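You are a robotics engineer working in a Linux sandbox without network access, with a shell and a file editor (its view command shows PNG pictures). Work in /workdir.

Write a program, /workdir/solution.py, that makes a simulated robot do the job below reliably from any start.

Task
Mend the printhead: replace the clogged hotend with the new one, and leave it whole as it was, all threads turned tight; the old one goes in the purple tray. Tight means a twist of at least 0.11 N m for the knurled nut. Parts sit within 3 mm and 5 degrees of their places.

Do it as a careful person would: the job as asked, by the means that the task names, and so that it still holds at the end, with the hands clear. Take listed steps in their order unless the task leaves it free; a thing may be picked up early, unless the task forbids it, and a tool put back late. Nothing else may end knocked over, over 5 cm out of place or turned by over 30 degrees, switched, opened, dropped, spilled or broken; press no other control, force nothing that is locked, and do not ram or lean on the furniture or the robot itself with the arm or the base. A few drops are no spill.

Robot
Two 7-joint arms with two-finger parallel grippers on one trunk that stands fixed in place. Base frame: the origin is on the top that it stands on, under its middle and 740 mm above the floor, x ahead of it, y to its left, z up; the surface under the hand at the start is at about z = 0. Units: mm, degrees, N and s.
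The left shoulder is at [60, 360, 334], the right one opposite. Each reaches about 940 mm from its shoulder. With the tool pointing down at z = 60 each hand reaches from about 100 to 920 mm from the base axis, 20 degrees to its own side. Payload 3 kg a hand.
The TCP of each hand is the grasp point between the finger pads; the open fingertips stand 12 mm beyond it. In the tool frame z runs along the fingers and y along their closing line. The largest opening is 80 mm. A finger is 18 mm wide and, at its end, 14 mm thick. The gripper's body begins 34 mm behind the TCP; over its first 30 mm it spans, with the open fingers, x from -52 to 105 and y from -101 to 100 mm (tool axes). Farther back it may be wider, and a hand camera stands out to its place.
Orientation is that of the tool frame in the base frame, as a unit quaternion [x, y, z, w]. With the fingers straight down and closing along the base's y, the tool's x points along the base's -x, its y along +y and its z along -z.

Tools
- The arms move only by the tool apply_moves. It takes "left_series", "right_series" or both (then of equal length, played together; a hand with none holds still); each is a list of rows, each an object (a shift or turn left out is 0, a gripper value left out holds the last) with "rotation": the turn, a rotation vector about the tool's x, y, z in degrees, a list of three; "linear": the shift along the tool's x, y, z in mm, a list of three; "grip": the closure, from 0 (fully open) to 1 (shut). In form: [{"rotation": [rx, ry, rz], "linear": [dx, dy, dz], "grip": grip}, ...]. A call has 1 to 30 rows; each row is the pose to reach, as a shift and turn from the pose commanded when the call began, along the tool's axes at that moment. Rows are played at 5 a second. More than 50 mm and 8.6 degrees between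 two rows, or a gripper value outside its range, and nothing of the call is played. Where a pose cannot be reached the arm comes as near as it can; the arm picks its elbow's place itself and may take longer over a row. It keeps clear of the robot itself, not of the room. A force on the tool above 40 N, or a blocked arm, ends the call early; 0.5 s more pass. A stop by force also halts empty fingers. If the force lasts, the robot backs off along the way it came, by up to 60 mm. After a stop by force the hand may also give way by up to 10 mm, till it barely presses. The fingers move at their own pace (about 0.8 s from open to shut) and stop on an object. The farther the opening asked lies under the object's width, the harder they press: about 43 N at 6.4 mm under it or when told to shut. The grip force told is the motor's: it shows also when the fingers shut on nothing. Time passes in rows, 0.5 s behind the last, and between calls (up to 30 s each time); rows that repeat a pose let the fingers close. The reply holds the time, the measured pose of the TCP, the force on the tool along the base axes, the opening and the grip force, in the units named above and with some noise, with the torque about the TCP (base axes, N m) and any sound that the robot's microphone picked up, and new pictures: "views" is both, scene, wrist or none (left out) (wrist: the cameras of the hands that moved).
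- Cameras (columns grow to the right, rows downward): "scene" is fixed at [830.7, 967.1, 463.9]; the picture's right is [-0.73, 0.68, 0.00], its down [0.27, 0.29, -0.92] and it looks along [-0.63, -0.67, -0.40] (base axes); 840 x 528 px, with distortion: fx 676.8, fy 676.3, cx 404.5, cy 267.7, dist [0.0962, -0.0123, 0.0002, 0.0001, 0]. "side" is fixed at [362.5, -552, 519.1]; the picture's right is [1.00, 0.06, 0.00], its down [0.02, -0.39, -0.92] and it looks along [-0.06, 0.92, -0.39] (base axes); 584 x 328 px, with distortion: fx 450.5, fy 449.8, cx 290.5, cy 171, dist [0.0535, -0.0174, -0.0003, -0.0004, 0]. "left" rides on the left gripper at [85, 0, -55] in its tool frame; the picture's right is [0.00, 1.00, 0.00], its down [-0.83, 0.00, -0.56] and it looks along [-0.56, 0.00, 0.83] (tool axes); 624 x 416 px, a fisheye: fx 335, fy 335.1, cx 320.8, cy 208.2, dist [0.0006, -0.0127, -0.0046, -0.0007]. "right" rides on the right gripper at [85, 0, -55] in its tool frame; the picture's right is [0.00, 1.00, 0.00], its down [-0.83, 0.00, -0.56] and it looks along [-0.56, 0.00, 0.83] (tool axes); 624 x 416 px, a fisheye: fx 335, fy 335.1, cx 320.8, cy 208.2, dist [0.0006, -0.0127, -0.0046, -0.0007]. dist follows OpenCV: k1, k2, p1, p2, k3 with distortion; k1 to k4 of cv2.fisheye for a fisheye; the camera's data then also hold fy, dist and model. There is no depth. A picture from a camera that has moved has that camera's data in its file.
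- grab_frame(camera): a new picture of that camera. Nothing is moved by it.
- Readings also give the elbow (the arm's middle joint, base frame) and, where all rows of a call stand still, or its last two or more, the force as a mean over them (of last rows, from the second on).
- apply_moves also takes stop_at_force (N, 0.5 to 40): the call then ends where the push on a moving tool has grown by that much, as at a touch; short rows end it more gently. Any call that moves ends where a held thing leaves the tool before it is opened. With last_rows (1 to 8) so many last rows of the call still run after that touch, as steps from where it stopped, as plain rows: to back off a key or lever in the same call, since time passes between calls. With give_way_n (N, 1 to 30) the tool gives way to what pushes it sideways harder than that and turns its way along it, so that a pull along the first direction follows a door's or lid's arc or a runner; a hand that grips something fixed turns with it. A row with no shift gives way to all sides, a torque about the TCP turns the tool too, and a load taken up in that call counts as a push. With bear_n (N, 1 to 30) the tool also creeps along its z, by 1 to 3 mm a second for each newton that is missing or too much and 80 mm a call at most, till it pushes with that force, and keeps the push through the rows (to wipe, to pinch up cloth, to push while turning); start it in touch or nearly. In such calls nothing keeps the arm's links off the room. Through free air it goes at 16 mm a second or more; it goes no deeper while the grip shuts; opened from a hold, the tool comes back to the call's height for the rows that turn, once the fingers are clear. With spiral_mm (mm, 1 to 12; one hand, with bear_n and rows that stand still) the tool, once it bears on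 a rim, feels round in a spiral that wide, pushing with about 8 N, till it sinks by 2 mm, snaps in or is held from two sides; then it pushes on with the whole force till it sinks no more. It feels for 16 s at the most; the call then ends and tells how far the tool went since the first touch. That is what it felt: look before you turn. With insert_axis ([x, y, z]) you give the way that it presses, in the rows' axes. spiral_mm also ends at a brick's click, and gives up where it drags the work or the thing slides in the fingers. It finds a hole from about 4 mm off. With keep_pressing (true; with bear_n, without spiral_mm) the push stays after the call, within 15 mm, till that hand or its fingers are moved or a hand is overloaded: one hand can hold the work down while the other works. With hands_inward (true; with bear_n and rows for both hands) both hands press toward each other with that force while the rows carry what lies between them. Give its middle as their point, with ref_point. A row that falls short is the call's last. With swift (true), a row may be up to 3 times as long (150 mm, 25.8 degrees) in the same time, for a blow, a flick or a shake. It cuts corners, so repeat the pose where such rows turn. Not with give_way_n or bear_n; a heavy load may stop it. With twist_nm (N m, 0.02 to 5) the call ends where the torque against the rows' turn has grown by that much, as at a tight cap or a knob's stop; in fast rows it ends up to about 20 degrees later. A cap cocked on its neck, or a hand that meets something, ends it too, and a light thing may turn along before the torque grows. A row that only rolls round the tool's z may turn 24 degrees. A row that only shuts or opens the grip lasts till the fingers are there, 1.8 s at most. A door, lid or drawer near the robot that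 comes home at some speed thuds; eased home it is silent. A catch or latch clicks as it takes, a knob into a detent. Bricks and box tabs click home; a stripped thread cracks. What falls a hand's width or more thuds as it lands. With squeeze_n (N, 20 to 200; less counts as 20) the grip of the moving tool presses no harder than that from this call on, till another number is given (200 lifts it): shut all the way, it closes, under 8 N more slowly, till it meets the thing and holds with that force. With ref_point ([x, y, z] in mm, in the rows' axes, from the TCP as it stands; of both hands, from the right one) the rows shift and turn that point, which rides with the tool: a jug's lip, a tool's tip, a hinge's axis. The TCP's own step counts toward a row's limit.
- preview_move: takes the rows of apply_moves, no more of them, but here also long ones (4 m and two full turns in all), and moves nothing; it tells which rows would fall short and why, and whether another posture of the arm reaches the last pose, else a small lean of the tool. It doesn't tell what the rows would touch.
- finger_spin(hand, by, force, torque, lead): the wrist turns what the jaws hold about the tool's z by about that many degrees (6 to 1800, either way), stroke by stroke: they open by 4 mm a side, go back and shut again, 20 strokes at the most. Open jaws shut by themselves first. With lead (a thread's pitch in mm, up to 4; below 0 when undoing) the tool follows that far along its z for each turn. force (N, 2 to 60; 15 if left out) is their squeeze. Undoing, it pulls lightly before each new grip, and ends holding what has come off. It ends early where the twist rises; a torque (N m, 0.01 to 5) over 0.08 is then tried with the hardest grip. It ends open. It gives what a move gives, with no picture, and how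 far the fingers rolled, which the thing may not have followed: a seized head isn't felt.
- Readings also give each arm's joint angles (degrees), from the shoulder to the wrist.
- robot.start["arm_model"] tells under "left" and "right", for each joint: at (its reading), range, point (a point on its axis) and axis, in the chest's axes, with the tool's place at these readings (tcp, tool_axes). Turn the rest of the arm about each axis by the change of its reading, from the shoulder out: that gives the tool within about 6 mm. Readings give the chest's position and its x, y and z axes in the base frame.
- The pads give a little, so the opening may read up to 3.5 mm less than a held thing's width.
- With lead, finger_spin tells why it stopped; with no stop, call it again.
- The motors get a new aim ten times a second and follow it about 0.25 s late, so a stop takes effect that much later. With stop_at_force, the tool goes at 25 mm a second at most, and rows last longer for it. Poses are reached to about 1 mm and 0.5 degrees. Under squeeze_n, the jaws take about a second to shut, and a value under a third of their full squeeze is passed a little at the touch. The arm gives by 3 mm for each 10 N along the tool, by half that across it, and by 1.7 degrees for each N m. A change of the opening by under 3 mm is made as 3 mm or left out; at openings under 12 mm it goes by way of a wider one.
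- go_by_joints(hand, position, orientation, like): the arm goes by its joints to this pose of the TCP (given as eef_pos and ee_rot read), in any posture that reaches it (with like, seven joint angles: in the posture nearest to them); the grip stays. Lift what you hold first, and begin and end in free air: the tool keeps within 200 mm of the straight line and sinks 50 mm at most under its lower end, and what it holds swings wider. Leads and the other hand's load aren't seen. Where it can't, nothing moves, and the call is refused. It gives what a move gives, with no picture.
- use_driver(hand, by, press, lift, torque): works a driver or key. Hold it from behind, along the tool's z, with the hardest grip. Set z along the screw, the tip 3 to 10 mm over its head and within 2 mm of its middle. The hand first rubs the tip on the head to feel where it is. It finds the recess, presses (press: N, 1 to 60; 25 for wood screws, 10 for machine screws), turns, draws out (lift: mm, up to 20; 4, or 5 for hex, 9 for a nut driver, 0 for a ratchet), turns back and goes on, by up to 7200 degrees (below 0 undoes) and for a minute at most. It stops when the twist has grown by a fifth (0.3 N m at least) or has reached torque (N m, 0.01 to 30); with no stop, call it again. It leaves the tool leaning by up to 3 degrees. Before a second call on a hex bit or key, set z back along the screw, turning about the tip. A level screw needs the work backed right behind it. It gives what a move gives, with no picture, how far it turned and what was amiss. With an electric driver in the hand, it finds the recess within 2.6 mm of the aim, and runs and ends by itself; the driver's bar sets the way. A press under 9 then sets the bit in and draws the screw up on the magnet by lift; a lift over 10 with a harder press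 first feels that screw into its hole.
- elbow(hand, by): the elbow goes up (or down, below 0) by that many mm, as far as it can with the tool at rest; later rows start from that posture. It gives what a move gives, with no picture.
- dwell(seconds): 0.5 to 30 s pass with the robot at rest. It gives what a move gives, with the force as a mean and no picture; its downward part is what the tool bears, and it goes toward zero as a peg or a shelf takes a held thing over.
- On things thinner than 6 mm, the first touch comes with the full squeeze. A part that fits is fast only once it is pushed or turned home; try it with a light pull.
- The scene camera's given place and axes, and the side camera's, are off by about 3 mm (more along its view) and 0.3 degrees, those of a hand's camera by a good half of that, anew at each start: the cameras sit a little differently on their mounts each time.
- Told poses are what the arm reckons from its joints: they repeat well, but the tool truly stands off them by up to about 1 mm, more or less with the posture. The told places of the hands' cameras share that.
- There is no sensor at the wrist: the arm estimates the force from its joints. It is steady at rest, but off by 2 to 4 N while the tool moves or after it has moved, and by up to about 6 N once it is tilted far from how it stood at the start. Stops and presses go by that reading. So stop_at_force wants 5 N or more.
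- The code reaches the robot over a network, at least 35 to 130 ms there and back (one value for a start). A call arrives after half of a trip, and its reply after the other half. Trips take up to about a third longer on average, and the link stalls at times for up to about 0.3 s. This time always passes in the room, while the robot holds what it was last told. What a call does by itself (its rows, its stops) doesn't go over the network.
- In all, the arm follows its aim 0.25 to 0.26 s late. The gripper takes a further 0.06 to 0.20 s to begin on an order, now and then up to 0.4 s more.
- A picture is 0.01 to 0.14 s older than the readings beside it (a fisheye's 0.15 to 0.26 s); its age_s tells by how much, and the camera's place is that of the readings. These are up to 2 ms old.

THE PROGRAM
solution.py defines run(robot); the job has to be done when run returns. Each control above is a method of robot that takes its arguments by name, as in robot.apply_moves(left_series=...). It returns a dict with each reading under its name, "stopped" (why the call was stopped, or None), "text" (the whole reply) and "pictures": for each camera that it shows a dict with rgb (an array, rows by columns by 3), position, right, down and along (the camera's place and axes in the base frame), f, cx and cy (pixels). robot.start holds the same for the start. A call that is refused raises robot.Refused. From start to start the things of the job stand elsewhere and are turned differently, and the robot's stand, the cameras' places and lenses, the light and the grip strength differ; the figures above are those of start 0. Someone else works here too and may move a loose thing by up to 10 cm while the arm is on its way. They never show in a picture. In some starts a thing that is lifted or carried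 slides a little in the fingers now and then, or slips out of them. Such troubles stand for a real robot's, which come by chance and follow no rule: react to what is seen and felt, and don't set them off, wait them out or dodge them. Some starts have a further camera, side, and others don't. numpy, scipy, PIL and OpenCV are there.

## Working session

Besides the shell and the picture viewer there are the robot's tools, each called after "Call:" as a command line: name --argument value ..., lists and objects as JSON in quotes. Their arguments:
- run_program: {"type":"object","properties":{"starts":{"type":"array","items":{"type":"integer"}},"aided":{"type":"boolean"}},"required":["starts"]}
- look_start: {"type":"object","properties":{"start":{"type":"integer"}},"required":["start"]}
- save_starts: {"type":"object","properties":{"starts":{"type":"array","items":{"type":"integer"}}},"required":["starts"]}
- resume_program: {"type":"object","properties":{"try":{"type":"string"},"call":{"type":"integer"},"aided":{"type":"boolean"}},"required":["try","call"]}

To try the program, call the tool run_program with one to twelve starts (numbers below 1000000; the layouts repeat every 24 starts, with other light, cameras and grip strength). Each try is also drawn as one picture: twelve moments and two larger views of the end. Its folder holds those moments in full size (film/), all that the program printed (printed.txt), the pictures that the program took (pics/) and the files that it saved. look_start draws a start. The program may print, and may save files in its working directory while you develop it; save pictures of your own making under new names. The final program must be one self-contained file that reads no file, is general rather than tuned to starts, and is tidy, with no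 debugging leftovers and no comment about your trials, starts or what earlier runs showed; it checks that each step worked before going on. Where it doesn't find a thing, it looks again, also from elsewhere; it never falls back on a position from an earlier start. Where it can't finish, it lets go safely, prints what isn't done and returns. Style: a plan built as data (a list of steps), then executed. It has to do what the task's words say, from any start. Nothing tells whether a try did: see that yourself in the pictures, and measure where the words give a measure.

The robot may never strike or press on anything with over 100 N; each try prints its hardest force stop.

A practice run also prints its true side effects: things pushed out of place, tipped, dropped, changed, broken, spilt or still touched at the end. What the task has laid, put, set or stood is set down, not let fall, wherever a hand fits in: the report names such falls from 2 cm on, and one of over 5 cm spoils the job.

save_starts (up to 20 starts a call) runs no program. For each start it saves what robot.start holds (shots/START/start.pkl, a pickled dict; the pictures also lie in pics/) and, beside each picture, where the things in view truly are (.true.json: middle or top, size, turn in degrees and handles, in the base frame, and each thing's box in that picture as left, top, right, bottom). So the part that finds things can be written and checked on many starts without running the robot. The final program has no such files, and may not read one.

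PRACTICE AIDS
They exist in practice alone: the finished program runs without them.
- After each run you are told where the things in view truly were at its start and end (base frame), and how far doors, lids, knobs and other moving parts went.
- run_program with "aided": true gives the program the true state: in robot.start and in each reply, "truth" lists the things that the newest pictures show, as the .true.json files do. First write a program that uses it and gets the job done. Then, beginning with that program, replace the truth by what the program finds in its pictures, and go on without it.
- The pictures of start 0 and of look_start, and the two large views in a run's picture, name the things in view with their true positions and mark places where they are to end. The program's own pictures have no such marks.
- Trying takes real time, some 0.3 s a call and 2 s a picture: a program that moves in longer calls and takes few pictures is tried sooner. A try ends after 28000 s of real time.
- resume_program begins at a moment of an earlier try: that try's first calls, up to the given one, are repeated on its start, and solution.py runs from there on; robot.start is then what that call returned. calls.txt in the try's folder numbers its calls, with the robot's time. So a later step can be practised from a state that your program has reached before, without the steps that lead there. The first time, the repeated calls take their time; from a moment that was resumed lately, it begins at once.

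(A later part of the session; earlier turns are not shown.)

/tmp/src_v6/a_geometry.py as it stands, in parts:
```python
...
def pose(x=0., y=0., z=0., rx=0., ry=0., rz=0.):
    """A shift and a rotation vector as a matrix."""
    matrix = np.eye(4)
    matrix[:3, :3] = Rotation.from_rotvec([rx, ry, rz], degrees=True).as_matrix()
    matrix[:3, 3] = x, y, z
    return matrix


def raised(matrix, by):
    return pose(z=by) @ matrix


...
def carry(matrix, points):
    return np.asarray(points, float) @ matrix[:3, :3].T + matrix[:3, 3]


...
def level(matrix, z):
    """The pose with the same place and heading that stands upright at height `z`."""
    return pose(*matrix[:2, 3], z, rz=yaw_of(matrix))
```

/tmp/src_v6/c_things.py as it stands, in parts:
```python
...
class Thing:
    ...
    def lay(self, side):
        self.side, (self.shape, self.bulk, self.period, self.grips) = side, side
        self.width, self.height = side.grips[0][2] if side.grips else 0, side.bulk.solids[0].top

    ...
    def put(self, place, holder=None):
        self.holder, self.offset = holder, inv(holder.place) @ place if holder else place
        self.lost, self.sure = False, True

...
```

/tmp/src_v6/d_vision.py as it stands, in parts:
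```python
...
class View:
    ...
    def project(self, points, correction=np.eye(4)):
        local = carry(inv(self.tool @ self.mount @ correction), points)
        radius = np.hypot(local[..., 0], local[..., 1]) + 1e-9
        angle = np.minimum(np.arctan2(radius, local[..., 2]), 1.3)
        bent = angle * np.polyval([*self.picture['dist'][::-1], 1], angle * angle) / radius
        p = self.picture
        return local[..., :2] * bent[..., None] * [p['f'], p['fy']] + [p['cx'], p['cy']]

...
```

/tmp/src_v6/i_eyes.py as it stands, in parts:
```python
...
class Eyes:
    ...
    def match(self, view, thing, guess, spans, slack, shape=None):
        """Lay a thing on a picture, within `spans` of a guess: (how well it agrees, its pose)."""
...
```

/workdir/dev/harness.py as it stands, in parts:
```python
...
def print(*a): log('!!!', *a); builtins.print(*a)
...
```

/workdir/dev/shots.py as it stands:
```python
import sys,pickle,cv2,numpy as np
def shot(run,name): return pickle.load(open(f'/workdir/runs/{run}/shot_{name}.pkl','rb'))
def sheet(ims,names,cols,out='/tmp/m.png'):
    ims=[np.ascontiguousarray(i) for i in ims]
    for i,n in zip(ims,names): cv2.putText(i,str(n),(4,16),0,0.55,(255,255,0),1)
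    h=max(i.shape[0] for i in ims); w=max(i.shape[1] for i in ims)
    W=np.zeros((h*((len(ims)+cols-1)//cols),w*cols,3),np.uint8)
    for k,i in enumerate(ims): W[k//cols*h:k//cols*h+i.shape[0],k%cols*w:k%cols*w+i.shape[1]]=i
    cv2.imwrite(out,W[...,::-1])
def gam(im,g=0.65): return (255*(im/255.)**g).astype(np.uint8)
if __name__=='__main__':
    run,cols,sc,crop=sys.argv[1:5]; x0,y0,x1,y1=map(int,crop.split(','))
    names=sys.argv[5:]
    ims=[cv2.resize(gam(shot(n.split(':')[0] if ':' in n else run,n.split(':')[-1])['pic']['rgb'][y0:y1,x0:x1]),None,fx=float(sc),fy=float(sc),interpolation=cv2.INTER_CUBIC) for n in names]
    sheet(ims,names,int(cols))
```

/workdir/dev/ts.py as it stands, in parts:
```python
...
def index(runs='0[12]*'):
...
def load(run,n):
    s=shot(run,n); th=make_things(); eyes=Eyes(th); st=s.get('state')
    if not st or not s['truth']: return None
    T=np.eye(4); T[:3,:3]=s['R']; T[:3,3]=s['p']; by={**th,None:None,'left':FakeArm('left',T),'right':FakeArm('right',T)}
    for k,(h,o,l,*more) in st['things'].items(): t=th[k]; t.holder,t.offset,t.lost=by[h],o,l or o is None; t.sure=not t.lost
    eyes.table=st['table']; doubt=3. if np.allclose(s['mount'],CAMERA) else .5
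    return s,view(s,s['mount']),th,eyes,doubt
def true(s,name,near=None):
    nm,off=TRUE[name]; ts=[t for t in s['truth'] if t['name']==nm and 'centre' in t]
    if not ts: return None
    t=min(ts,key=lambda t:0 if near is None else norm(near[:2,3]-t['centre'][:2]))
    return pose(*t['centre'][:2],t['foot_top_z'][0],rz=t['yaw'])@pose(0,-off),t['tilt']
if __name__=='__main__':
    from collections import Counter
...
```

```bash
cd /workdir/runs; grep -B3 -A1 '!!!' 024_start243/log.txt | grep -v "match best" | cut -c1-250; grep "identified\|sightings" 024_start243/log.txt | cut -c1-150; cut -c1-200 /tmp/mk/slip6.txt | grep -v "^  [a-z]\|route\|leaflet [-0-9]* [lr]\|short"
```

```text
116 289.8  0+20s l feel<comes_off<undo [371.9 634.1 120.1] n6 e[ 0.4 -0.5  0.2] F [0 0 0] w 17.2 16.3 [-18   3 -23 154   3  23  76]
118 293.8  0+ 3s l rise<approach<set_down [371.1 633.9 154.2] n2 e[0.2 0.3 0.8] F [-1  0  0] w 17.2 17.3 [-18  -4 -23 154  -3  30  80]
119 295.9  0+ 7s l go<swing<travel [512.6 670.4 155.1] e[-1.3  0.7  0.1] F [-1  0  1] w 14.5 0.0 [-42  15   8 127  -3  38  43] heard: thud stopped (left hand): the held thing left the tool; the commanded pose is now the measured one
!!! Trying to undo the rear nut: the rear nut slipped out of the fingers
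120 297.9  0+ 3s l go<swing<travel [533.6 634.  229.8] e[ 0.  -0.  -0.2] dq[-4.  0.  4.  0. -1. -0.  1.] F [-1  1  0] w 14.5 0.0 [-34   7   4 126  -1  47  91]
--
313 598.2  0+ 6s r rise<approach<set_down [331.3 309.8 154.9] n6 e[ 0.2  0.6 -0. ] F [ 0 -1  0] w 20.7 17.1 [ 57  49  21  72 -30  71  44]
314 599.4  0+ 3s r go<swing<travel [304.6 287.4 159.6] e[-0.3  0.1  0.4] F [0 0 0] w 20.7 17.0 [ 59  42  18  82 -26  68  48]
315 600.7  0+ 3s r go<swing<travel [287.9 266.2 212.8] e[ 15.5  43.4 -53.5] dq[ -3.  14.   5. -13.  -5.   4.  -6.] F [ 0 -1  0] w 17.9 0.1 [ 61  31  15  93 -22  64  54] heard: thud stopped (right hand): the held thing left the tool; the commanded pos
!!! Trying to put in the new hotend: the new hotend slipped out of the fingers
317 601.9  0+ 2s r rise<back_off<_run_code [288.6 265.9 264.2] n3 e[-0.3 -0.1  2.2] F [ 0 -2  0] w 17.9 0.1 [ 60  28  16  90 -21  70  52]
--
410 766.8  0+ 8s l feel<lower<set_down [202.7  46.9  22.6] n11 e[-0.2  0.1 -1.9] F [-1  1  7] w 20.7 17.1 [ 65  17   0 163  -3   1  49]
411 768.6  0+ 4s l grip<let_go<set_down [202.6  46.9  22.6] n1 e[-0.1  0.1 -1.9] F [-1  0  2] w 30.8 0.1 [ 65  17   0 163  -3   0  49]
412 769.4  0+ 1s l move<set_down<check_load [202.6  47.1  58.4] n1 e[0.  0.3 0.3] F [-1  0 -1] w 30.8 0.0 [ 64   8   1 165  -2   7  49]
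!!! Trying to put in the new hotend: the new hotend sat askew in the fingers
414 770.8  0+ 2s l rise<back_off<_run_code [202.3  46.9 155.5] n4 e[ 0.2 -0.  -0.5] F [-2 -2  1] w 30.8 0.1 [ 63 -15   3 166   2  28  46]
--
513 909.4  0+ 3s l move<thread_on<put_on [326.2 629.4 120.9] n2 e[-0.6  0.1  0. ] F [1 0 1] w 51.7 22.2 [-40  -2  -5 160   0  22 -64]
514 911.5  0+ 5s l feel<sinks<thread_on [325.8 629.2 105.8] n8 e[-0.3 -0.2  0.1] F [-2  1  2] w 51.7 21.6 [-40   1  -5 160   0  19 -64]
515 914.6  0+10s l feel<sinks<thread_on [325.5 629.1  66.8] n14 e[-0.  -0.4 -4.9] F [1 0 2] w 51.7 22.0 [-41   9  -4 159   3  12 -66] stopped in row 13 (left hand): the force on the tool passed its limit at 40 N (the readings are from after the stop)
!!! Trying to put on the cooling duct: stopped in row 13 (left hand): the force on the tool passed its limit at 40 N (the readings are from after the stop); the commanded pose is now the measured one
517 916.1  0+ 4s l rise<back_off<_run_code [325.3 629.5 155.5] n4 e[ 0.3  0.3 -0.5] F [0 0 0] w 51.7 21.4 [-40  -9  -6 160  -2  29 -63]
--
693 1269.0  0+31s l strokes<fasten<_run_code [320.6 610.4 104.7] n24 e[-0.5 -0.8  1. ] F [-4 -1  3] w 17.0 20.4 [ -19   -1  -25  163   -2   18 -163]
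694 1275.8  0+29s l strokes<fasten<_run_code [320.8 610.7 104.8] n24 e[-0.2 -0.8  0.4] F [-5  0  2] w 17.2 25.5 [ -19   -1  -26  163   -1   18 -164]
695 1278.8  0+24s l strokes<fasten<_run_code [321.5 609.5 104.2] n24 e[-0.9  0.4  0.5] rot[  -0.1    0.1 -164.4] F [-1 -1  1] w 25.2 0.2 [-22  -1 -22 163  -2  18   1] stopped in row 10 (left hand): the force on the tool passed its limit at 40 N (the 
!!! Trying to turn the front nut tight: stopped in row 10 (left hand): the force on the tool passed its limit at 40 N (the readings are from after the stop); the commanded pose is now the measured one
697 1280.1  0+ 9s l rise<back_off<_run_code [321.3 609.2 155. ] n3 e[ 0.4 -0.1 -0. ] F [-2  0  0] w 25.2 0.0 [-25 -12 -21 163  -9  29   6]
--
==== step 20 take the hands away after call 732 clock 1350.9 real 5483
733 1355.0  0+ 7s l go<swing<travel [215.4 859.1 231. ] e[-0.4 -0.   0.1] F [1 0 0] w 52.0 0.0 [ -6  27 -73 119  32  70  47]
734 1358.6  0+ 7s l go<swing<travel [-414.8  758.4  520.2] e[ 0.1 -0.1  0.2] F [ 0  1 -1] w 52.0 0.0 [-107   17  -41   73   11   94   -6]
!!! finished, real 5497 s, clock 1359
        sightings carriage [([290.0, 520.0, 0.0], -110), ([350.0, 496.0, 0.0], 70)]
        sightings tray [([86.0, 160.0, 0.0], 40), ([104.0, 196.0, 0.0], 120), ([50.0, 142.0, 0.0], 140)]
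        sightings new hotend [([336.0, 316.0, 0.0], 130)]
        sightings front nut [([539.0, 574.0, -0.0], 0)]
        sightings rear nut [([433.0, 674.0, -0.0], -10), ([433.0, 674.0, -0.0], 0), ([433.0, 674.0, -0.0], 0), ([409.0, 603.0, 57.0], -10)]
        identified True rear nut side [0] yaw 165 true d[-0.7  0.5] dz -0.2 dyaw 0.0 tilt 0
        sightings old hotend [([199.0, 49.0, -0.0], 40), ([55.0, -15.0, -0.0], 100)]
        sightings tray [([62.0, 160.0, -0.0], 130), ([92.0, 190.0, -0.0], 120), ([104.0, 148.0, -0.0], 40)]
        sightings new hotend []
        sightings new hotend [([308.0, 270.0, -0.0], -90), ([308.0, 270.0, -0.0], -90)]
        identified True new hotend side [0] yaw -84 true d[ 1.1 -0.9] dz -0.2 dyaw 179.9 tilt 180
        sightings new hotend [([310.0, 269.0, -0.0], -80)]
        sightings new hotend [([308.0, 269.0, -0.0], -80)]
        sightings new hotend [([226.0, 46.0, -0.0], -130)]
        sightings new hotend [([226.0, 46.0, -0.0], -130)]
        identified True new hotend side [0] yaw -109 true d[-0.2  0.1] dz -0.2 dyaw -179.8 tilt 180
        sightings new hotend [([201.0, 46.0, -0.0], -100)]
        sightings rear nut [([432.0, 673.0, -0.0], 0)]
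        sightings front nut [([539.0, 574.0, -0.0], 0)]
0 FAIL put in the new hotend ['left'] sim 591 calls 361 swings 93 pics 55 strokes 18 cpu 212 max 61 leaflet 29 (find the things) slid 
      Trying to take off the grille: the grille slipped out of the fingers x1
      Trying to take off the shroud: the shroud slipped out of the fingers x1
      Trying to put in the new hotend: the new hotend slipped out of the fingers x1
      Trying to put in the new hotend: list indices must be integers or slices, not numpy.bool x7
1 FAIL put in the new hotend ['right'] sim 509 calls 328 swings 71 pics 46 strokes 18 cpu 196 max 117 leaflet 54 (undo the front nut) slid 
      Trying to put in the new hotend: the new hotend is not where it was x1
      Trying to put in the new hotend: list indices must be integers or slices, not numpy.bool x7
2 FAIL put in the new hotend ['right'] sim 521 calls 331 swings 68 pics 53 strokes 26 cpu 69 max 28 leaflet 32 (get the head into easy reach) slid 
      Trying to take off the grille: the grille slipped out of the fingers x1
      Trying to take off the fan: the fan slipped out of the fingers x1
      Trying to put in the new hotend: the new hotend slipped out of the fingers x1
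      Trying to put in the new hotend: list indices must be integers or slices, not numpy.bool x7
3 FAIL put on the grille ['left'] sim 1322 calls 845 swings 310 pics 137 strokes 18 cpu 346 max 92 leaflet 18 (put on the grille) slid 
      Trying to take off the grille: the grille slipped out of the fingers x1
      Trying to take off the neck clamp: the clamp slipped out of the fingers x1
      Trying to put the clogged hotend in the purple tray: the old hotend slipped out of the fingers x3
      Trying to put on the neck clamp: the clamp slipped out of the fingers x6
      Trying to put on the shroud: the shroud slipped out of the fingers x2
      Trying to put on the grille: the grille slipped out of the fingers x2
      Trying to put on the grille: the fingers have not got the grille x6
4 OK  ['right'] sim 662 calls 354 swings 52 pics 54 strokes 42 cpu 63 max 16 leaflet 44 (put on the cooling duct) slid 
5 OK  ['left'] sim 1038 calls 606 swings 149 pics 86 strokes 42 cpu 306 max 121 leaflet 35 (take off the neck clamp) slid 
      Trying to take off the shroud: the shroud slipped out of the fingers x1
      Trying to take off the cooling duct: the duct slipped out of the fingers x1
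      Trying to put on the cooling duct: the duct slipped out of the fingers x1
6 OK  ['right'] sim 1556 calls 923 swings 350 pics 125 strokes 75 cpu 264 max 74 leaflet 6 (put in the new hotend) slid 
      Trying to undo the rear nut: the rear nut slipped out of the fingers x1
      Trying to take off the cooling duct: the duct slipped out of the fingers x1
      Trying to put on the neck clamp: the clamp slipped out of the fingers x5
      Trying to put on the cooling duct: the duct slipped out of the fingers x1
      Trying to put on the fan: the fan slipped out of the fingers x1
      Trying to turn the rear nut tight: the rear nut slipped out of the fingers x2
7 FAIL put on the grille ['left'] sim 748 calls 457 swings 109 pics 74 strokes 18 cpu 245 max 66 leaflet 19 (put in the new hotend) slid 
      Trying to take off the grille: the grille slipped out of the fingers x1
      Trying to take off the fan: the fan slipped out of the fingers x1
      Trying to put the clogged hotend in the purple tray: the old hotend slipped out of the fingers x1
      Trying to put on the fan: the fan slipped out of the fingers x1
      Trying to put on the grille: the fingers have not got the grille x8
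8 OK  ['right'] sim 651 calls 354 swings 52 pics 54 strokes 42 cpu 59 max 13 leaflet 50 (find the things) slid 
9 OK  ['right'] sim 954 calls 588 swings 103 pics 84 strokes 129 cpu 149 max 34 leaflet 16 (put on the shroud) slid 
      Trying to undo the rear nut: the rear nut slipped out of the fingers x1
      Trying to take off the shroud: the shroud slipped out of the fingers x1
      Trying to take off the neck clamp: the clamp slipped out of the fingers x1
      Trying to turn the rear nut tight: the rear nut slipped out of the fingers x2
10 OK  ['right'] sim 680 calls 372 swings 57 pics 56 strokes 42 cpu 76 max 14 leaflet 66 (undo the rear nut) slid 
11 FAIL put in the new hotend ['left'] sim 710 calls 425 swings 157 pics 55 strokes 18 cpu 169 max 49 leaflet 39 (put in the new hotend) slid 
      Trying to take off the grille: the grille slipped out of the fingers x1
      Trying to take off the shroud: the shroud slipped out of the fingers x1
      Trying to put in the new hotend: the new hotend slipped out of the fingers x1
      Trying to put in the new hotend: list indices must be integers or slices, not numpy.bool x7
12 OK  ['left'] sim 928 calls 523 swings 116 pics 83 strokes 42 cpu 191 max 34 leaflet 36 (put the clogged hotend in the purple tray) slid [101.  56.]
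      Trying to take off the grille: the grille slipped out of the fingers x1
      Trying to take off the fan: the fan slipped out of the fingers x1
      Trying to put the clogged hotend in the purple tray: the old hotend slipped out of the fingers x1
      Trying to put on the grille: the grille slipped out of the fingers x1
13 OK  ['left'] sim 1029 calls 596 swings 163 pics 85 strokes 42 cpu 185 max 45 leaflet 33 (put on the fan) slid 
      Trying to take off the cooling duct: the duct slipped out of the fingers x1
      Trying to take off the neck clamp: the clamp slipped out of the fingers x1
      Trying to put on the cooling duct: the duct slipped out of the fingers x1
      Trying to put on the fan: the fan slipped out of the fingers x1
14 FAIL put in the new hotend ['left'] sim 518 calls 333 swings 74 pics 49 strokes 28 cpu 126 max 43 leaflet 78 (take off the neck clamp) slid 
      Trying to undo the rear nut: the hand has no room to turn x1
      Trying to take off the shroud: the shroud slipped out of the fingers x1
      Trying to put in the new hotend: the new hotend is not where it was x1
      Trying to put in the new hotend: list indices must be integers or slices, not numpy.bool x7
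15 FAIL put in the new hotend ['right'] sim 468 calls 303 swings 58 pics 45 strokes 18 cpu 90 max 43 leaflet 95 (take off the fan) slid 
      Trying to put in the new hotend: the new hotend is not where it was x1
      Trying to put in the new hotend: list indices must be integers or slices, not numpy.bool x7
16 FAIL put in the new hotend ['right'] sim 482 calls 304 swings 56 pics 45 strokes 18 cpu 85 max 39 leaflet 37 (take off the cooling duct) slid 
      Trying to put in the new hotend: the new hotend slipped out of the fingers x1
      Trying to put in the new hotend: list indices must be integers or slices, not numpy.bool x7
17 OK  ['right'] sim 689 calls 377 swings 62 pics 56 strokes 42 cpu 90 max 28 leaflet 46 (take off the neck clamp) slid 
18 FAIL put on the grille ['left'] sim 716 calls 435 swings 97 pics 69 strokes 18 cpu 138 max 32 leaflet 20 (put the clogged hotend in the purple tray) slid 
      Trying to take off the grille: the grille slipped out of the fingers x1
      Trying to take off the fan: the fan slipped out of the fingers x1
      Trying to put the clogged hotend in the purple tray: the old hotend slipped out of the fingers x1
      Trying to put on the grille: the fingers have not got the grille x8
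19 FAIL put in the new hotend ['left'] sim 607 calls 381 swings 100 pics 58 strokes 18 cpu 310 max 201 leaflet 12 (put in the new hotend) slid 
      Trying to take off the grille: the grille slipped out of the fingers x1
      Trying to put in the new hotend: the new hotend slipped out of the fingers x2
      Trying to put in the new hotend: list indices must be integers or slices, not numpy.bool x6
20 FAIL put on the grille ['right'] sim 641 calls 391 swings 102 pics 59 strokes 18 cpu 170 max 88 leaflet inf (None) slid 
      Trying to take off the grille: the grille slipped out of the fingers x1
      Trying to put on the grille: the grille slipped out of the fingers x1
      Trying to put on the grille: the fingers have not got the grille x7
21 OK  ['right'] sim 691 calls 379 swings 64 pics 56 strokes 42 cpu 49 max 10 leaflet 48 (put on the neck clamp) slid 
22 OK  ['right'] sim 662 calls 353 swings 51 pics 54 strokes 42 cpu 45 max 10 leaflet 38 (take the hands away) slid 
23 OK  ['right'] sim 698 calls 383 swings 68 pics 56 strokes 42 cpu 54 max 12 leaflet 82 (take off the grille) slid 
```

View /workdir/runs/024_start246/film.png

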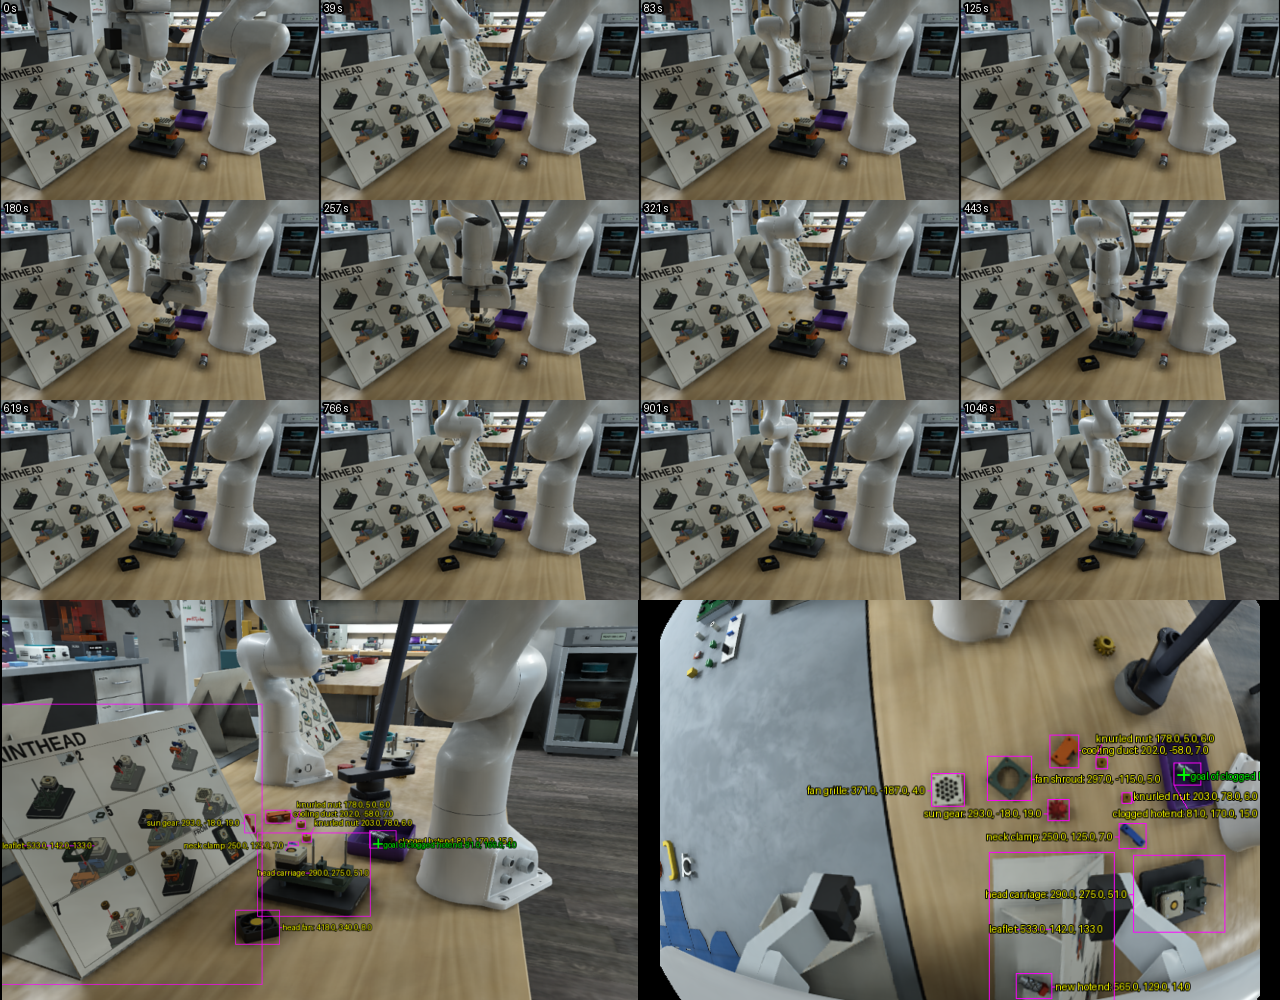

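```bash
cd /workdir/dev; sed -n '/==== step 11/,/==== step 12/p' ../runs/024_start243/log.txt | grep "pic \|identified\|!!!\|close_on\|follow_load" | cut -c1-150; sed -n '/==== step 11/,$p' ../runs/024_start246/log.txt | grep -v "match best\|REFUSED" | cut -c1-170 | sed -n '42,75p' | grep -B9 -A2 slipped
```

```text
      pic 35 look<hover<visit
311 587.8  0+ 2s r grip<close_on<pick [332.1 309.7  19.9] n1 e[-0.3 -0.1 -0.4] F [1 0 0] w 20.7 17.1 [ 58  62  19  69 -34  62  47]
!!! Trying to put in the new hotend: the new hotend slipped out of the fingers
      pic 36 look<views_of<find
      pic 37 look<views_of<find
      pic 38 look<views_of<find
      pic 39 look<hover<inspect
        identified True new hotend side [0] yaw -84 true d[ 1.1 -0.9] dz -0.2 dyaw 179.9 tilt 180
      pic 40 look<hover<visit
352 674.8  0+ 2s r grip<close_on<pick [284.4 267.2  15.6] n1 e[-0.2 -0.2  0.1] F [ 0 -1  0] w 19.0 26.2 [  76   47   -5  100  -12   30 -103]
      pic 41 look<hover<visit
362 689.3  0+ 3s r grip<close_on<pick [284.3 267.5  15.5] n1 e[-0.3 -0.4  0.2] F [ 0 -1  0] w 19.0 26.8 [  76   46   -4  100  -12   30 -103]
      pic 42 look<set_down<take
      pic 43 look<hover<visit
391 739.3  0+ 4s l grip<close_on<pick [227.7  46.6  21.2] n1 e[-0.2  0.8  0.1] F [-1 -1  1] w 20.7 17.2 [ 60  18   0 161  -8   2  28]
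      pic 44 look<thread_on<put_on
        match follow_load new hotend q 0.21 [-0.5  -0.3  -0.85  0.07  0.    0.78] true d[ 0.4 -0.8] dz 1.2 dyaw -178.7 tilt 175
        match follow_load new hotend q 0.31 [-0.08 -0.27 -2.03 -1.92 -0.01 -0.21] true d[ 0.3 -1.1] dz 0.0 dyaw -179.7 tilt 175
!!! Trying to put in the new hotend: the new hotend sat askew in the fingers
      pic 45 look<hover<inspect
        identified True new hotend side [0] yaw -109 true d[-0.2  0.1] dz -0.2 dyaw -179.8 tilt 180
      pic 46 look<hover<visit
435 807.0  0+ 2s r grip<close_on<pick [178.6  52.8  15.9] n1 e[ 0.4  0.2 -0.1] F [ 0 -1  1] w 19.0 26.3 [ 58  25  11 146 -26  10 -67]
      pic 47 look<hover<visit
453 838.5  0+ 2s l grip<close_on<pick [201.4  44.9  21.1] n1 e[-0.5 -0.2  0.2] F [0 0 2] w 20.7 17.3 [ 65  17   0 162  -1   0  47]
      pic 48 look<thread_on<put_on
        match follow_load new hotend q 0.65 [ 0.17 -0.18  0.24 -0.01 -0.    0.21] true d[-0.1  0.3] dz -0.0 dyaw -179.5 tilt 180
        match follow_load new hotend q 0.65 [ 0.18 -0.19  0.24 -0.02 -0.    0.19] true d[-0.1  0.3] dz -0.0 dyaw -179.5 tilt 180
        match follow_load new hotend q 0.68 [0.15 0.31 0.   0.   0.   0.15] true d[0.2 0.2] dz -0.3 dyaw -179.5 tilt 180
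      pic 49 look<seated<put_on
314 586.6  0+ 1s r grip<look<hover [ 465.5 -138.1   59.9] n1 e[-0.1 -0.7 -0.6] F [1 0 0] w 35.9 0.0 [ 29  18   0 144   0  18 -17]
      pic 31 look<hover<visit
        sightings new hotend [([462.0, -141.0, -0.0], 140)]
316 587.9  0+ 2s r move<straddle<pick [ 464.7 -136.9   59.6] n1 e[ 0.1  0.3 -0.3] F [ 2 -1 -1] w 35.9 0.0 [ 29  19   0 144   0  18 -17]
317 591.0  0+ 4s r feel<straddle<pick [ 464.6 -136.9   21.2] n12 e[0.2 0.4 0.1] F [1 0 0] w 35.9 0.1 [ 29  25   0 142   0  13 -17]
318 592.0  0+ 2s r grip<close_on<pick [ 464.6 -136.9   21.2] n1 e[0.2 0.4 0.1] F [1 1 1] w 20.8 18.4 [ 29  25   0 142   0  13 -17]
320 594.0  0+ 4s r rise<approach<bring [ 464.6 -137.7  155.3] n6 e[ 0.8 -0.2 -0.3] F [ 0 -1 -2] w 20.8 18.0 [ 28   3   0 145   0  32 -17]
321 595.7  1+ 4s r go<swing<travel [ 357.8 -203.6   54.6] e[-0.5 -0.2  0.3] dq[-3. -0.  3.  0. -2.  0.  1.] F [-1  0  0] w 20.8 18.0 [ 29  10  -1 156  -9  31 -11]
322 597.6  0+ 4s r go<swing<travel [ 465.2 -139.4  269.6] e[   8.     3.  -264.6] dq[-1. 26.  1.  5. -3. -1.  2.] F [2 0 0] w 16.9 0.0 [ 28 -15   1 150  -3  32 -15] heard
!!! Trying to put in the new hotend: the new hotend slipped out of the fingers
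324 600.8  0+ 4s r rise<back_off<_run_code [ 465.6 -138.8  529.8] n11 e[0.3 0.6 4.4] F [2 0 0] w 16.9 0.0 [ 28 -25   1 119  -1  73 -18]
325 602.7  0+ 3s r go<swing<travel [ 449.5 -173.6  230.2] e[0.  0.3 0.2] F [2 1 1] w 16.9 0.1 [ 28 -11  -2 148  -1  43 -34]
```

```bash
cd /workdir/dev; python3 shots.py 024_start243 4 2.4 220,110,420,320 35 39 40 43 44 47 48 49
```

```text
(no output)
```

View /tmp/m.png

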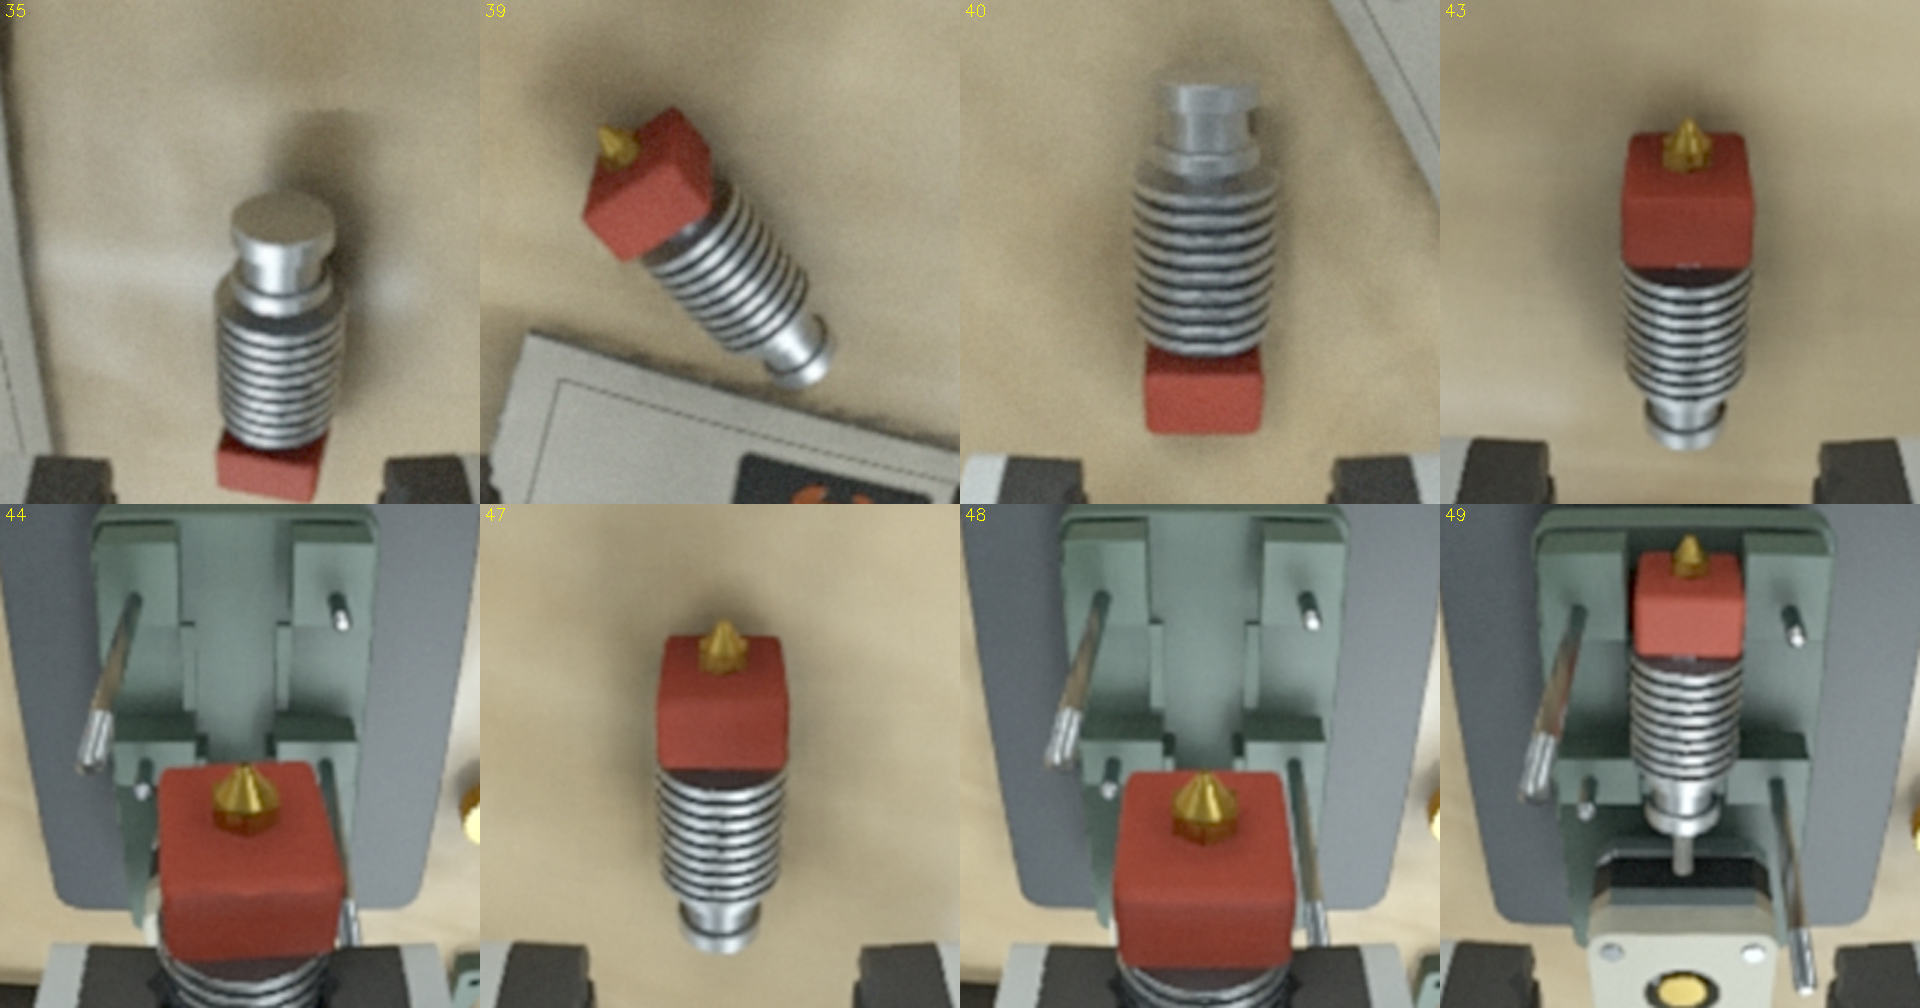

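```bash
cd /workdir/dev; cat > ab1.py <<'EOF'
from ts import *
def unroll(v,P,ys=np.arange(-13,13.5,.15),angs=np.arange(-60,60.1,1.)):
    A,Y=np.meshgrid(np.radians(angs),ys); pts=carry(P,np.dstack([10.9*np.sin(A),Y,11+10.9*np.cos(A)]))
    px=v.project(pts).astype(np.float32); return cv2.remap(v.picture['rgb'],px[...,0],px[...,1],cv2.INTER_CUBIC)
def cases(runs='02[0-9]*'):
    for run,n,who,step in index(runs):
        if 'new hotend' not in step or not any(k in who for k in('hover','set_down','seated')): continue
        L=load(run,n)
        if not L: continue
        s,v,th,eyes,doubt=L; t=th['new hotend']; tr=true(s,'new hotend')
        if not tr or (2<tr[1]<178): continue
        T=tr[0]
        if tr[1]>90: T=T@pose(0,-7,rz=180)@pose(0,0)
        t.put(level(T,T[2,3])); t.lay(t.upright)
        q,P=max((eyes.match(v,t,raised(t.place,z),(5,5,0,0,0,5),(2,2,doubt,0,0,2)) for z in (0,-3,3)),key=lambda p:p[0])
        if q>.45: yield run,n,v,P,tr[1]>90,'noz' if carry(inv(P),v.eye)[1]<0 else 'col'
if __name__=='__main__':
    ims=[];names=[]
    for run,n,v,P,flip,side in cases(): ims.append(cv2.resize(unroll(v,P),None,fx=1.7,fy=1.5)); names.append('%s:%d %s %s'%(run[-3:],n,'FLIP' if flip else 'up',side))
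    print(len(ims)); sheet(ims[-36:],names[-36:],9)
EOF
python3 ab1.py
```

```text
35
```

View /tmp/m.png

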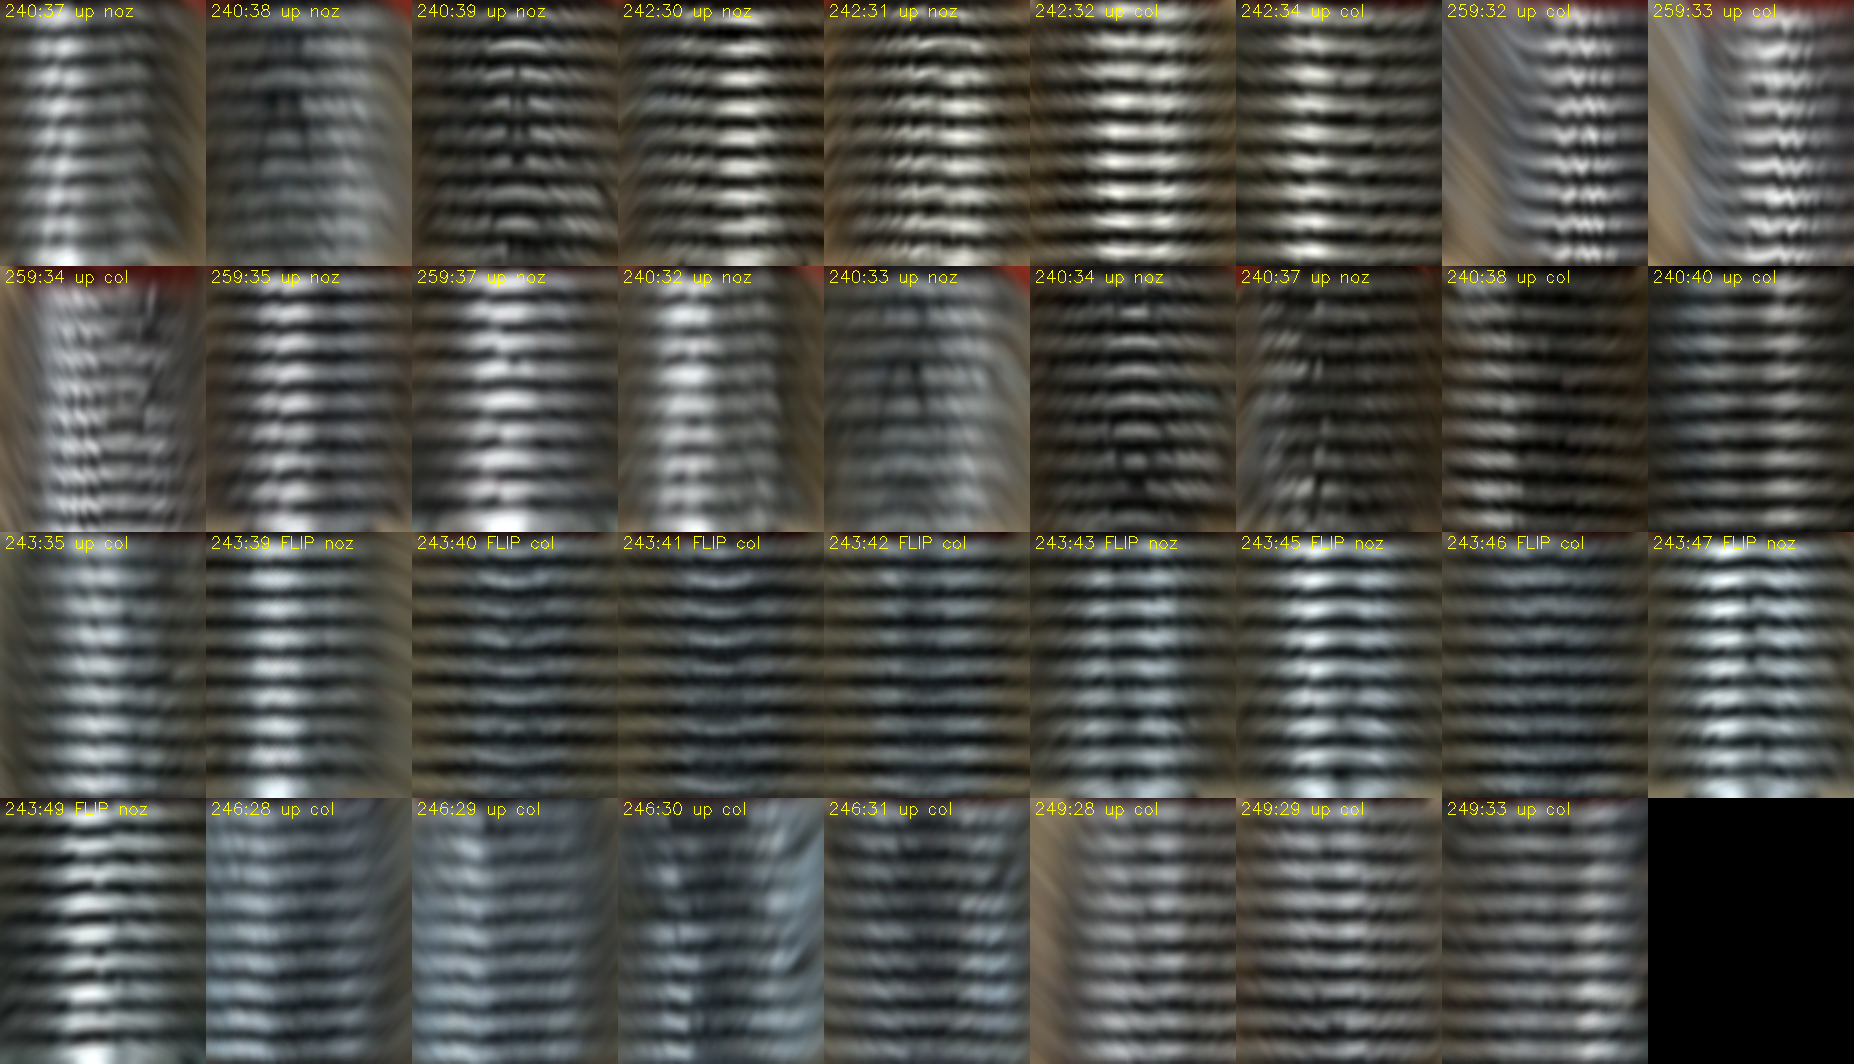

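```bash
cd /workdir/runs; sed -n '/==== step 18/,/==== step 19/p' 024_start243/log.txt | grep -v "match best\|pic " | cut -c1-165 | sed -n '14,48p'; grep -h "tighten" 024_*/log.txt 023_*/log.txt | awk '{print $2,$3,$4}' | tr '\n' ';'; grep -h -B3 "askew" 024_start240/log.txt | head -0; grep -h "follow_load" 024_start240/log.txt | cut -c1-150 | head -12
```

```text
        match follow_load front nut q 0.78 [ 0.35 -0.19 -0.   -0.    0.   -0.  ] true d[-0.3 -0.1] dz -0.2 dyaw -0.0 tilt 0
        match follow_head carriage q 0.79 [-0.61  0.46  0.    0.    0.   -0.24] true d[ 0.7 -0. ] dz -0.2 dyaw -0.1 tilt 0
675 1204.5  0+ 3s l move<thread_on<fasten [322.2 610.8 117.9] n2 e[-0.   0.6  0.2] F [-1 -1  1] w 17.0 17.3 [-47  -4   3 163   1  21 -93]
676 1205.9  0+ 7s l feel<sinks<thread_on [322.3 610.5 113.9] n4 e[-0.3  0.5 -3.5] F [-4 -4  9] w 17.2 18.0 [-47  -3   3 163   1  20 -93]
677 1206.7  0+ 6s l grip<look<fasten [322.2 610.5 113.8] n1 e[-0.2  0.4 -3.4] F [-4 -4 10] w 17.2 16.8 [-47  -3   3 163   1  20 -93]
        match follow_load front nut q 0.67 [ 0.05 -0.26 -0.01  0.    0.    0.  ] true d[ 0.3 -0.6] dz -0.5 dyaw -0.0 tilt 1
679 1208.2  0+ 9s l grip<let_go<fasten [322.1 610.5 113.8] n1 e[-0.2  0.4 -3.4] F [-1 -2  2] w 27.0 0.0 [-47  -3   3 163   1  20 -93]
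680 1208.9  0+ 1s l move<fasten<_run_code [321.9 610.7 110.4] n1 e[-0.   0.4 -0.3] F [ 0 -2  2] w 27.0 0.1 [-47  -2   3 163   1  19 -93]
683 1214.5  0+30s l strokes<fasten<_run_code [321.2 610.3 109.5] n21 e[-0.3 -0.3  0.1] F [-3  1  2] w 17.2 16.9 [ -36   -2   -8  163   -1   19 -164]
684 1220.7  0+29s l strokes<fasten<_run_code [320.6 609.7 108.6] n24 e[-1.1 -0.5  0.6] F [-6  0  1] w 17.0 21.8 [ -30   -2  -14  163   -1   19 -164]
685 1227.3  0+33s l strokes<fasten<_run_code [320.6 609.6 107.9] n24 e[-1.2 -0.4  0.8] F [-5  0  1] w 17.0 21.2 [ -26   -2  -19  163   -2   19 -164]
686 1228.6  0+13s l feel<comes_off<fasten [320.6 609.7 107.8] n6 e[-1.1 -0.5 10.9] F [-6 -1  2] w 17.0 20.9 [ -26   -2  -19  163   -2   19 -164] stopped in row 4 (le
687 1229.4  0+ 7s l move<comes_off<fasten [320.6 609.7 107.8] n1 e[-1.1 -0.5  0.9] F [-6 -1  2] w 17.0 21.0 [ -26   -2  -19  163   -2   19 -164]
688 1236.5  0+38s l strokes<fasten<_run_code [320.5 609.8 107. ] n24 e[-1.1 -0.6  1.2] F [-6 -1  3] w 17.0 21.0 [ -23   -2  -22  163   -2   19 -163]
689 1243.0  0+33s l strokes<fasten<_run_code [320.4 609.8 107. ] n24 e[-1.2 -0.7  0.7] F [-7 -2  4] w 17.0 20.9 [ -21   -2  -23  163   -2   19 -163]
690 1249.6  0+35s l strokes<fasten<_run_code [320.8 610.4 106.1] n24 e[-0.4 -0.7  1.1] F [-5  2  0] w 17.0 20.4 [ -20   -2  -24  163   -2   18 -163]
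691 1255.8  0+28s l strokes<fasten<_run_code [320.8 610.5 105.6] n24 e[-0.4 -0.7  1.1] F [-4  2  1] w 17.0 20.5 [ -19   -1  -25  163   -2   18 -163]
692 1262.4  0+31s l strokes<fasten<_run_code [320.5 610.1 105.5] n24 e[-0.9 -0.8  0.7] F [-6 -1  3] w 17.0 20.6 [ -19   -1  -25  163   -2   18 -163]
693 1269.0  0+31s l strokes<fasten<_run_code [320.6 610.4 104.7] n24 e[-0.5 -0.8  1. ] F [-4 -1  3] w 17.0 20.4 [ -19   -1  -25  163   -2   18 -163]
694 1275.8  0+29s l strokes<fasten<_run_code [320.8 610.7 104.8] n24 e[-0.2 -0.8  0.4] F [-5  0  2] w 17.2 25.5 [ -19   -1  -26  163   -1   18 -164]
695 1278.8  0+24s l strokes<fasten<_run_code [321.5 609.5 104.2] n24 e[-0.9  0.4  0.5] rot[  -0.1    0.1 -164.4] F [-1 -1  1] w 25.2 0.2 [-22  -1 -22 163  -2  18   1
!!! Trying to turn the front nut tight: stopped in row 10 (left hand): the force on the tool passed its limit at 40 N (the readings are from after the stop); the com
697 1280.1  0+ 9s l rise<back_off<_run_code [321.3 609.2 155. ] n3 e[ 0.4 -0.1 -0. ] F [-2  0  0] w 25.2 0.0 [-25 -12 -21 163  -9  29   6]
699 1281.4  0+ 1s l move<over<fasten [320.9 610.5 131.3] n1 e[0.5 0.5 0.5] F [-2  1  3] w 25.2 0.0 [-23  -7 -22 163  -7  24   2]
700 1282.1  0+ 1s l grip<look<over [320.9 610.5 131.6] n1 e[0.5 0.5 0.2] F [-2  1  3] w 25.2 0.2 [-23  -7 -22 163  -7  24   2]
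        match follow_head carriage q 0.76 [-0.4  -0.83  0.    0.    0.   -0.57] true d[-0.   0.4] dz -0.2 dyaw -0.6 tilt 0
702 1283.0  0+ 1s l move<straddle<fasten [321.  610.5 131.6] n1 e[ 0.4 -0.8  0.2] F [-1  0  2] w 25.2 0.1 [-23  -7 -22 163  -7  24   2]
703 1285.6  0+ 3s l feel<straddle<fasten [321.  611.7 105.2] n10 e[-0.4  0.1  0. ] F [0 0 2] w 25.2 0.1 [-22  -1 -23 163  -2  18  -2]
706 1290.5  0+22s l strokes<fasten<_run_code [321.4 611.6 105.1] n17 e[ 0.6  0.3 -0.4] F [0 2 0] w 17.2 26.2 [ -18   -1  -27  163   -2   18 -170]
707 1291.9  0+10s l feel<comes_off<fasten [321.4 611.5 105.1] n6 e[0.5 0.4 9.6] F [-1  2  0] w 17.2 26.6 [ -18   -1  -27  163   -2   18 -170] stopped in row 4 (left 
708 1292.6  0+ 6s l move<comes_off<fasten [321.4 611.5 105.1] n1 e[ 0.5  0.4 -0.4] F [0 2 0] w 17.2 25.8 [ -18   -1  -27  163   -2   18 -170]
709 1293.6  0+ 4s l grip<fasten<_run_code [321.4 611.5 105.1] n1 e[ 0.5  0.4 -0.4] F [-1  2  0] w 25.2 0.0 [ -18   -1  -27  163   -2   18 -170]
710 1323.6  0+159s l tighten<fasten<_run_code [320.5 611.1 104.5]  F [-2  0 -1] w 28.1 0.2 [-20  -1 -24 163  -2  18 -66] fingers rolled: 71.0 strokes: 4 stopped: the
711 1324.3  0+ 2s l move<seated<fasten [319.8 611.2 124.9] n1 e[ 0.7 -0.2 -0.1] F [-1  0  0] w 28.1 0.0 [-21  -6 -24 163  -7  22 -63]
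712 1325.1  0+ 2s l move<seated<fasten [319.9 611.3 124.7] n1 e[ 0.6 -0.1  0.1] F [-1  0  0] w 28.1 0.1 [-21  -6 -24 163  -7  22 -63]
1070.8 0+163s l;1192.3 0+115s l;1158.2 0+197s l;1183.2 0+159s l;1323.6 0+159s l;927.6 0+161s l;941.3 0+79s l;1088.0 0+272s l;1116.4 0+155s l;1127.8 0+68s l;805.6 0+95s r;968.9 0+331s r;981.2 0+172s r;1271.0 0+71s l;1404.1 0+220s l;        match follow_load new hotend q 0.44 [ 0.16  0.07 -0.02  0.37  0.    0.22] true d[-0.3 -0.6] dz 2.0 dyaw 0.6 tilt 9
        match follow_load new hotend q 0.44 [ 0.18 -0.21  0.14  0.28  0.    0.29] true d[-0.6 -0.7] dz 2.2 dyaw 0.6 tilt 9
        match follow_load new hotend q 0.43 [ 0.14 -0.12 -0.    0.   -0.    0.23] true d[-0.5 -0.6] dz 2.1 dyaw 0.6 tilt 9
        match follow_load new hotend q 0.10 [-0.18  0.87 -2.29 -0.5  -0.    0.51] true d[ 0.7 -0.1] dz 5.0 dyaw 3.5 tilt 19
        match follow_load new hotend q 0.30 [ -0.04   2.07  -0.03 -14.48  -0.02  -0.17] true d[2.  0.2] dz 7.2 dyaw 2.8 tilt 19
        match follow_load new hotend q 0.65 [-0.03 -0.08  0.19 -1.26 -0.    0.16] true d[-0.7 -0.2] dz -0.0 dyaw 0.2 tilt 0
        match follow_load new hotend q 0.67 [-0.04 -0.08  0.23 -1.31  0.    0.17] true d[-0.7 -0.2] dz 0.0 dyaw 0.3 tilt 0
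        match follow_load new hotend q 0.66 [-0.05  0.5   0.   -0.    0.    0.15] true d[-0.2  0. ] dz -0.2 dyaw 0.2 tilt 0
        match follow_load clamp q 0.92 [ 0.01 -0.2  -0.27  1.68 -0.    0.37] true d[-0.2 -0.8] dz 0.0 dyaw 0.2 tilt 0
        match follow_load clamp q 0.92 [ 0.01 -0.19 -0.27  1.7  -0.    0.37] true d[-0.2 -0.8] dz 0.0 dyaw 0.2 tilt 0
        match follow_load duct q 0.84 [ 0.06 -0.32  0.05  0.28 -0.    0.1 ] true d[-0.5 -0.8] dz 0.2 dyaw 0.4 tilt 0
        match follow_load duct q 0.84 [ 0.06 -0.32  0.05  0.28 -0.    0.1 ] true d[-0.5 -0.8] dz 0.2 dyaw 0.4 tilt 0
```

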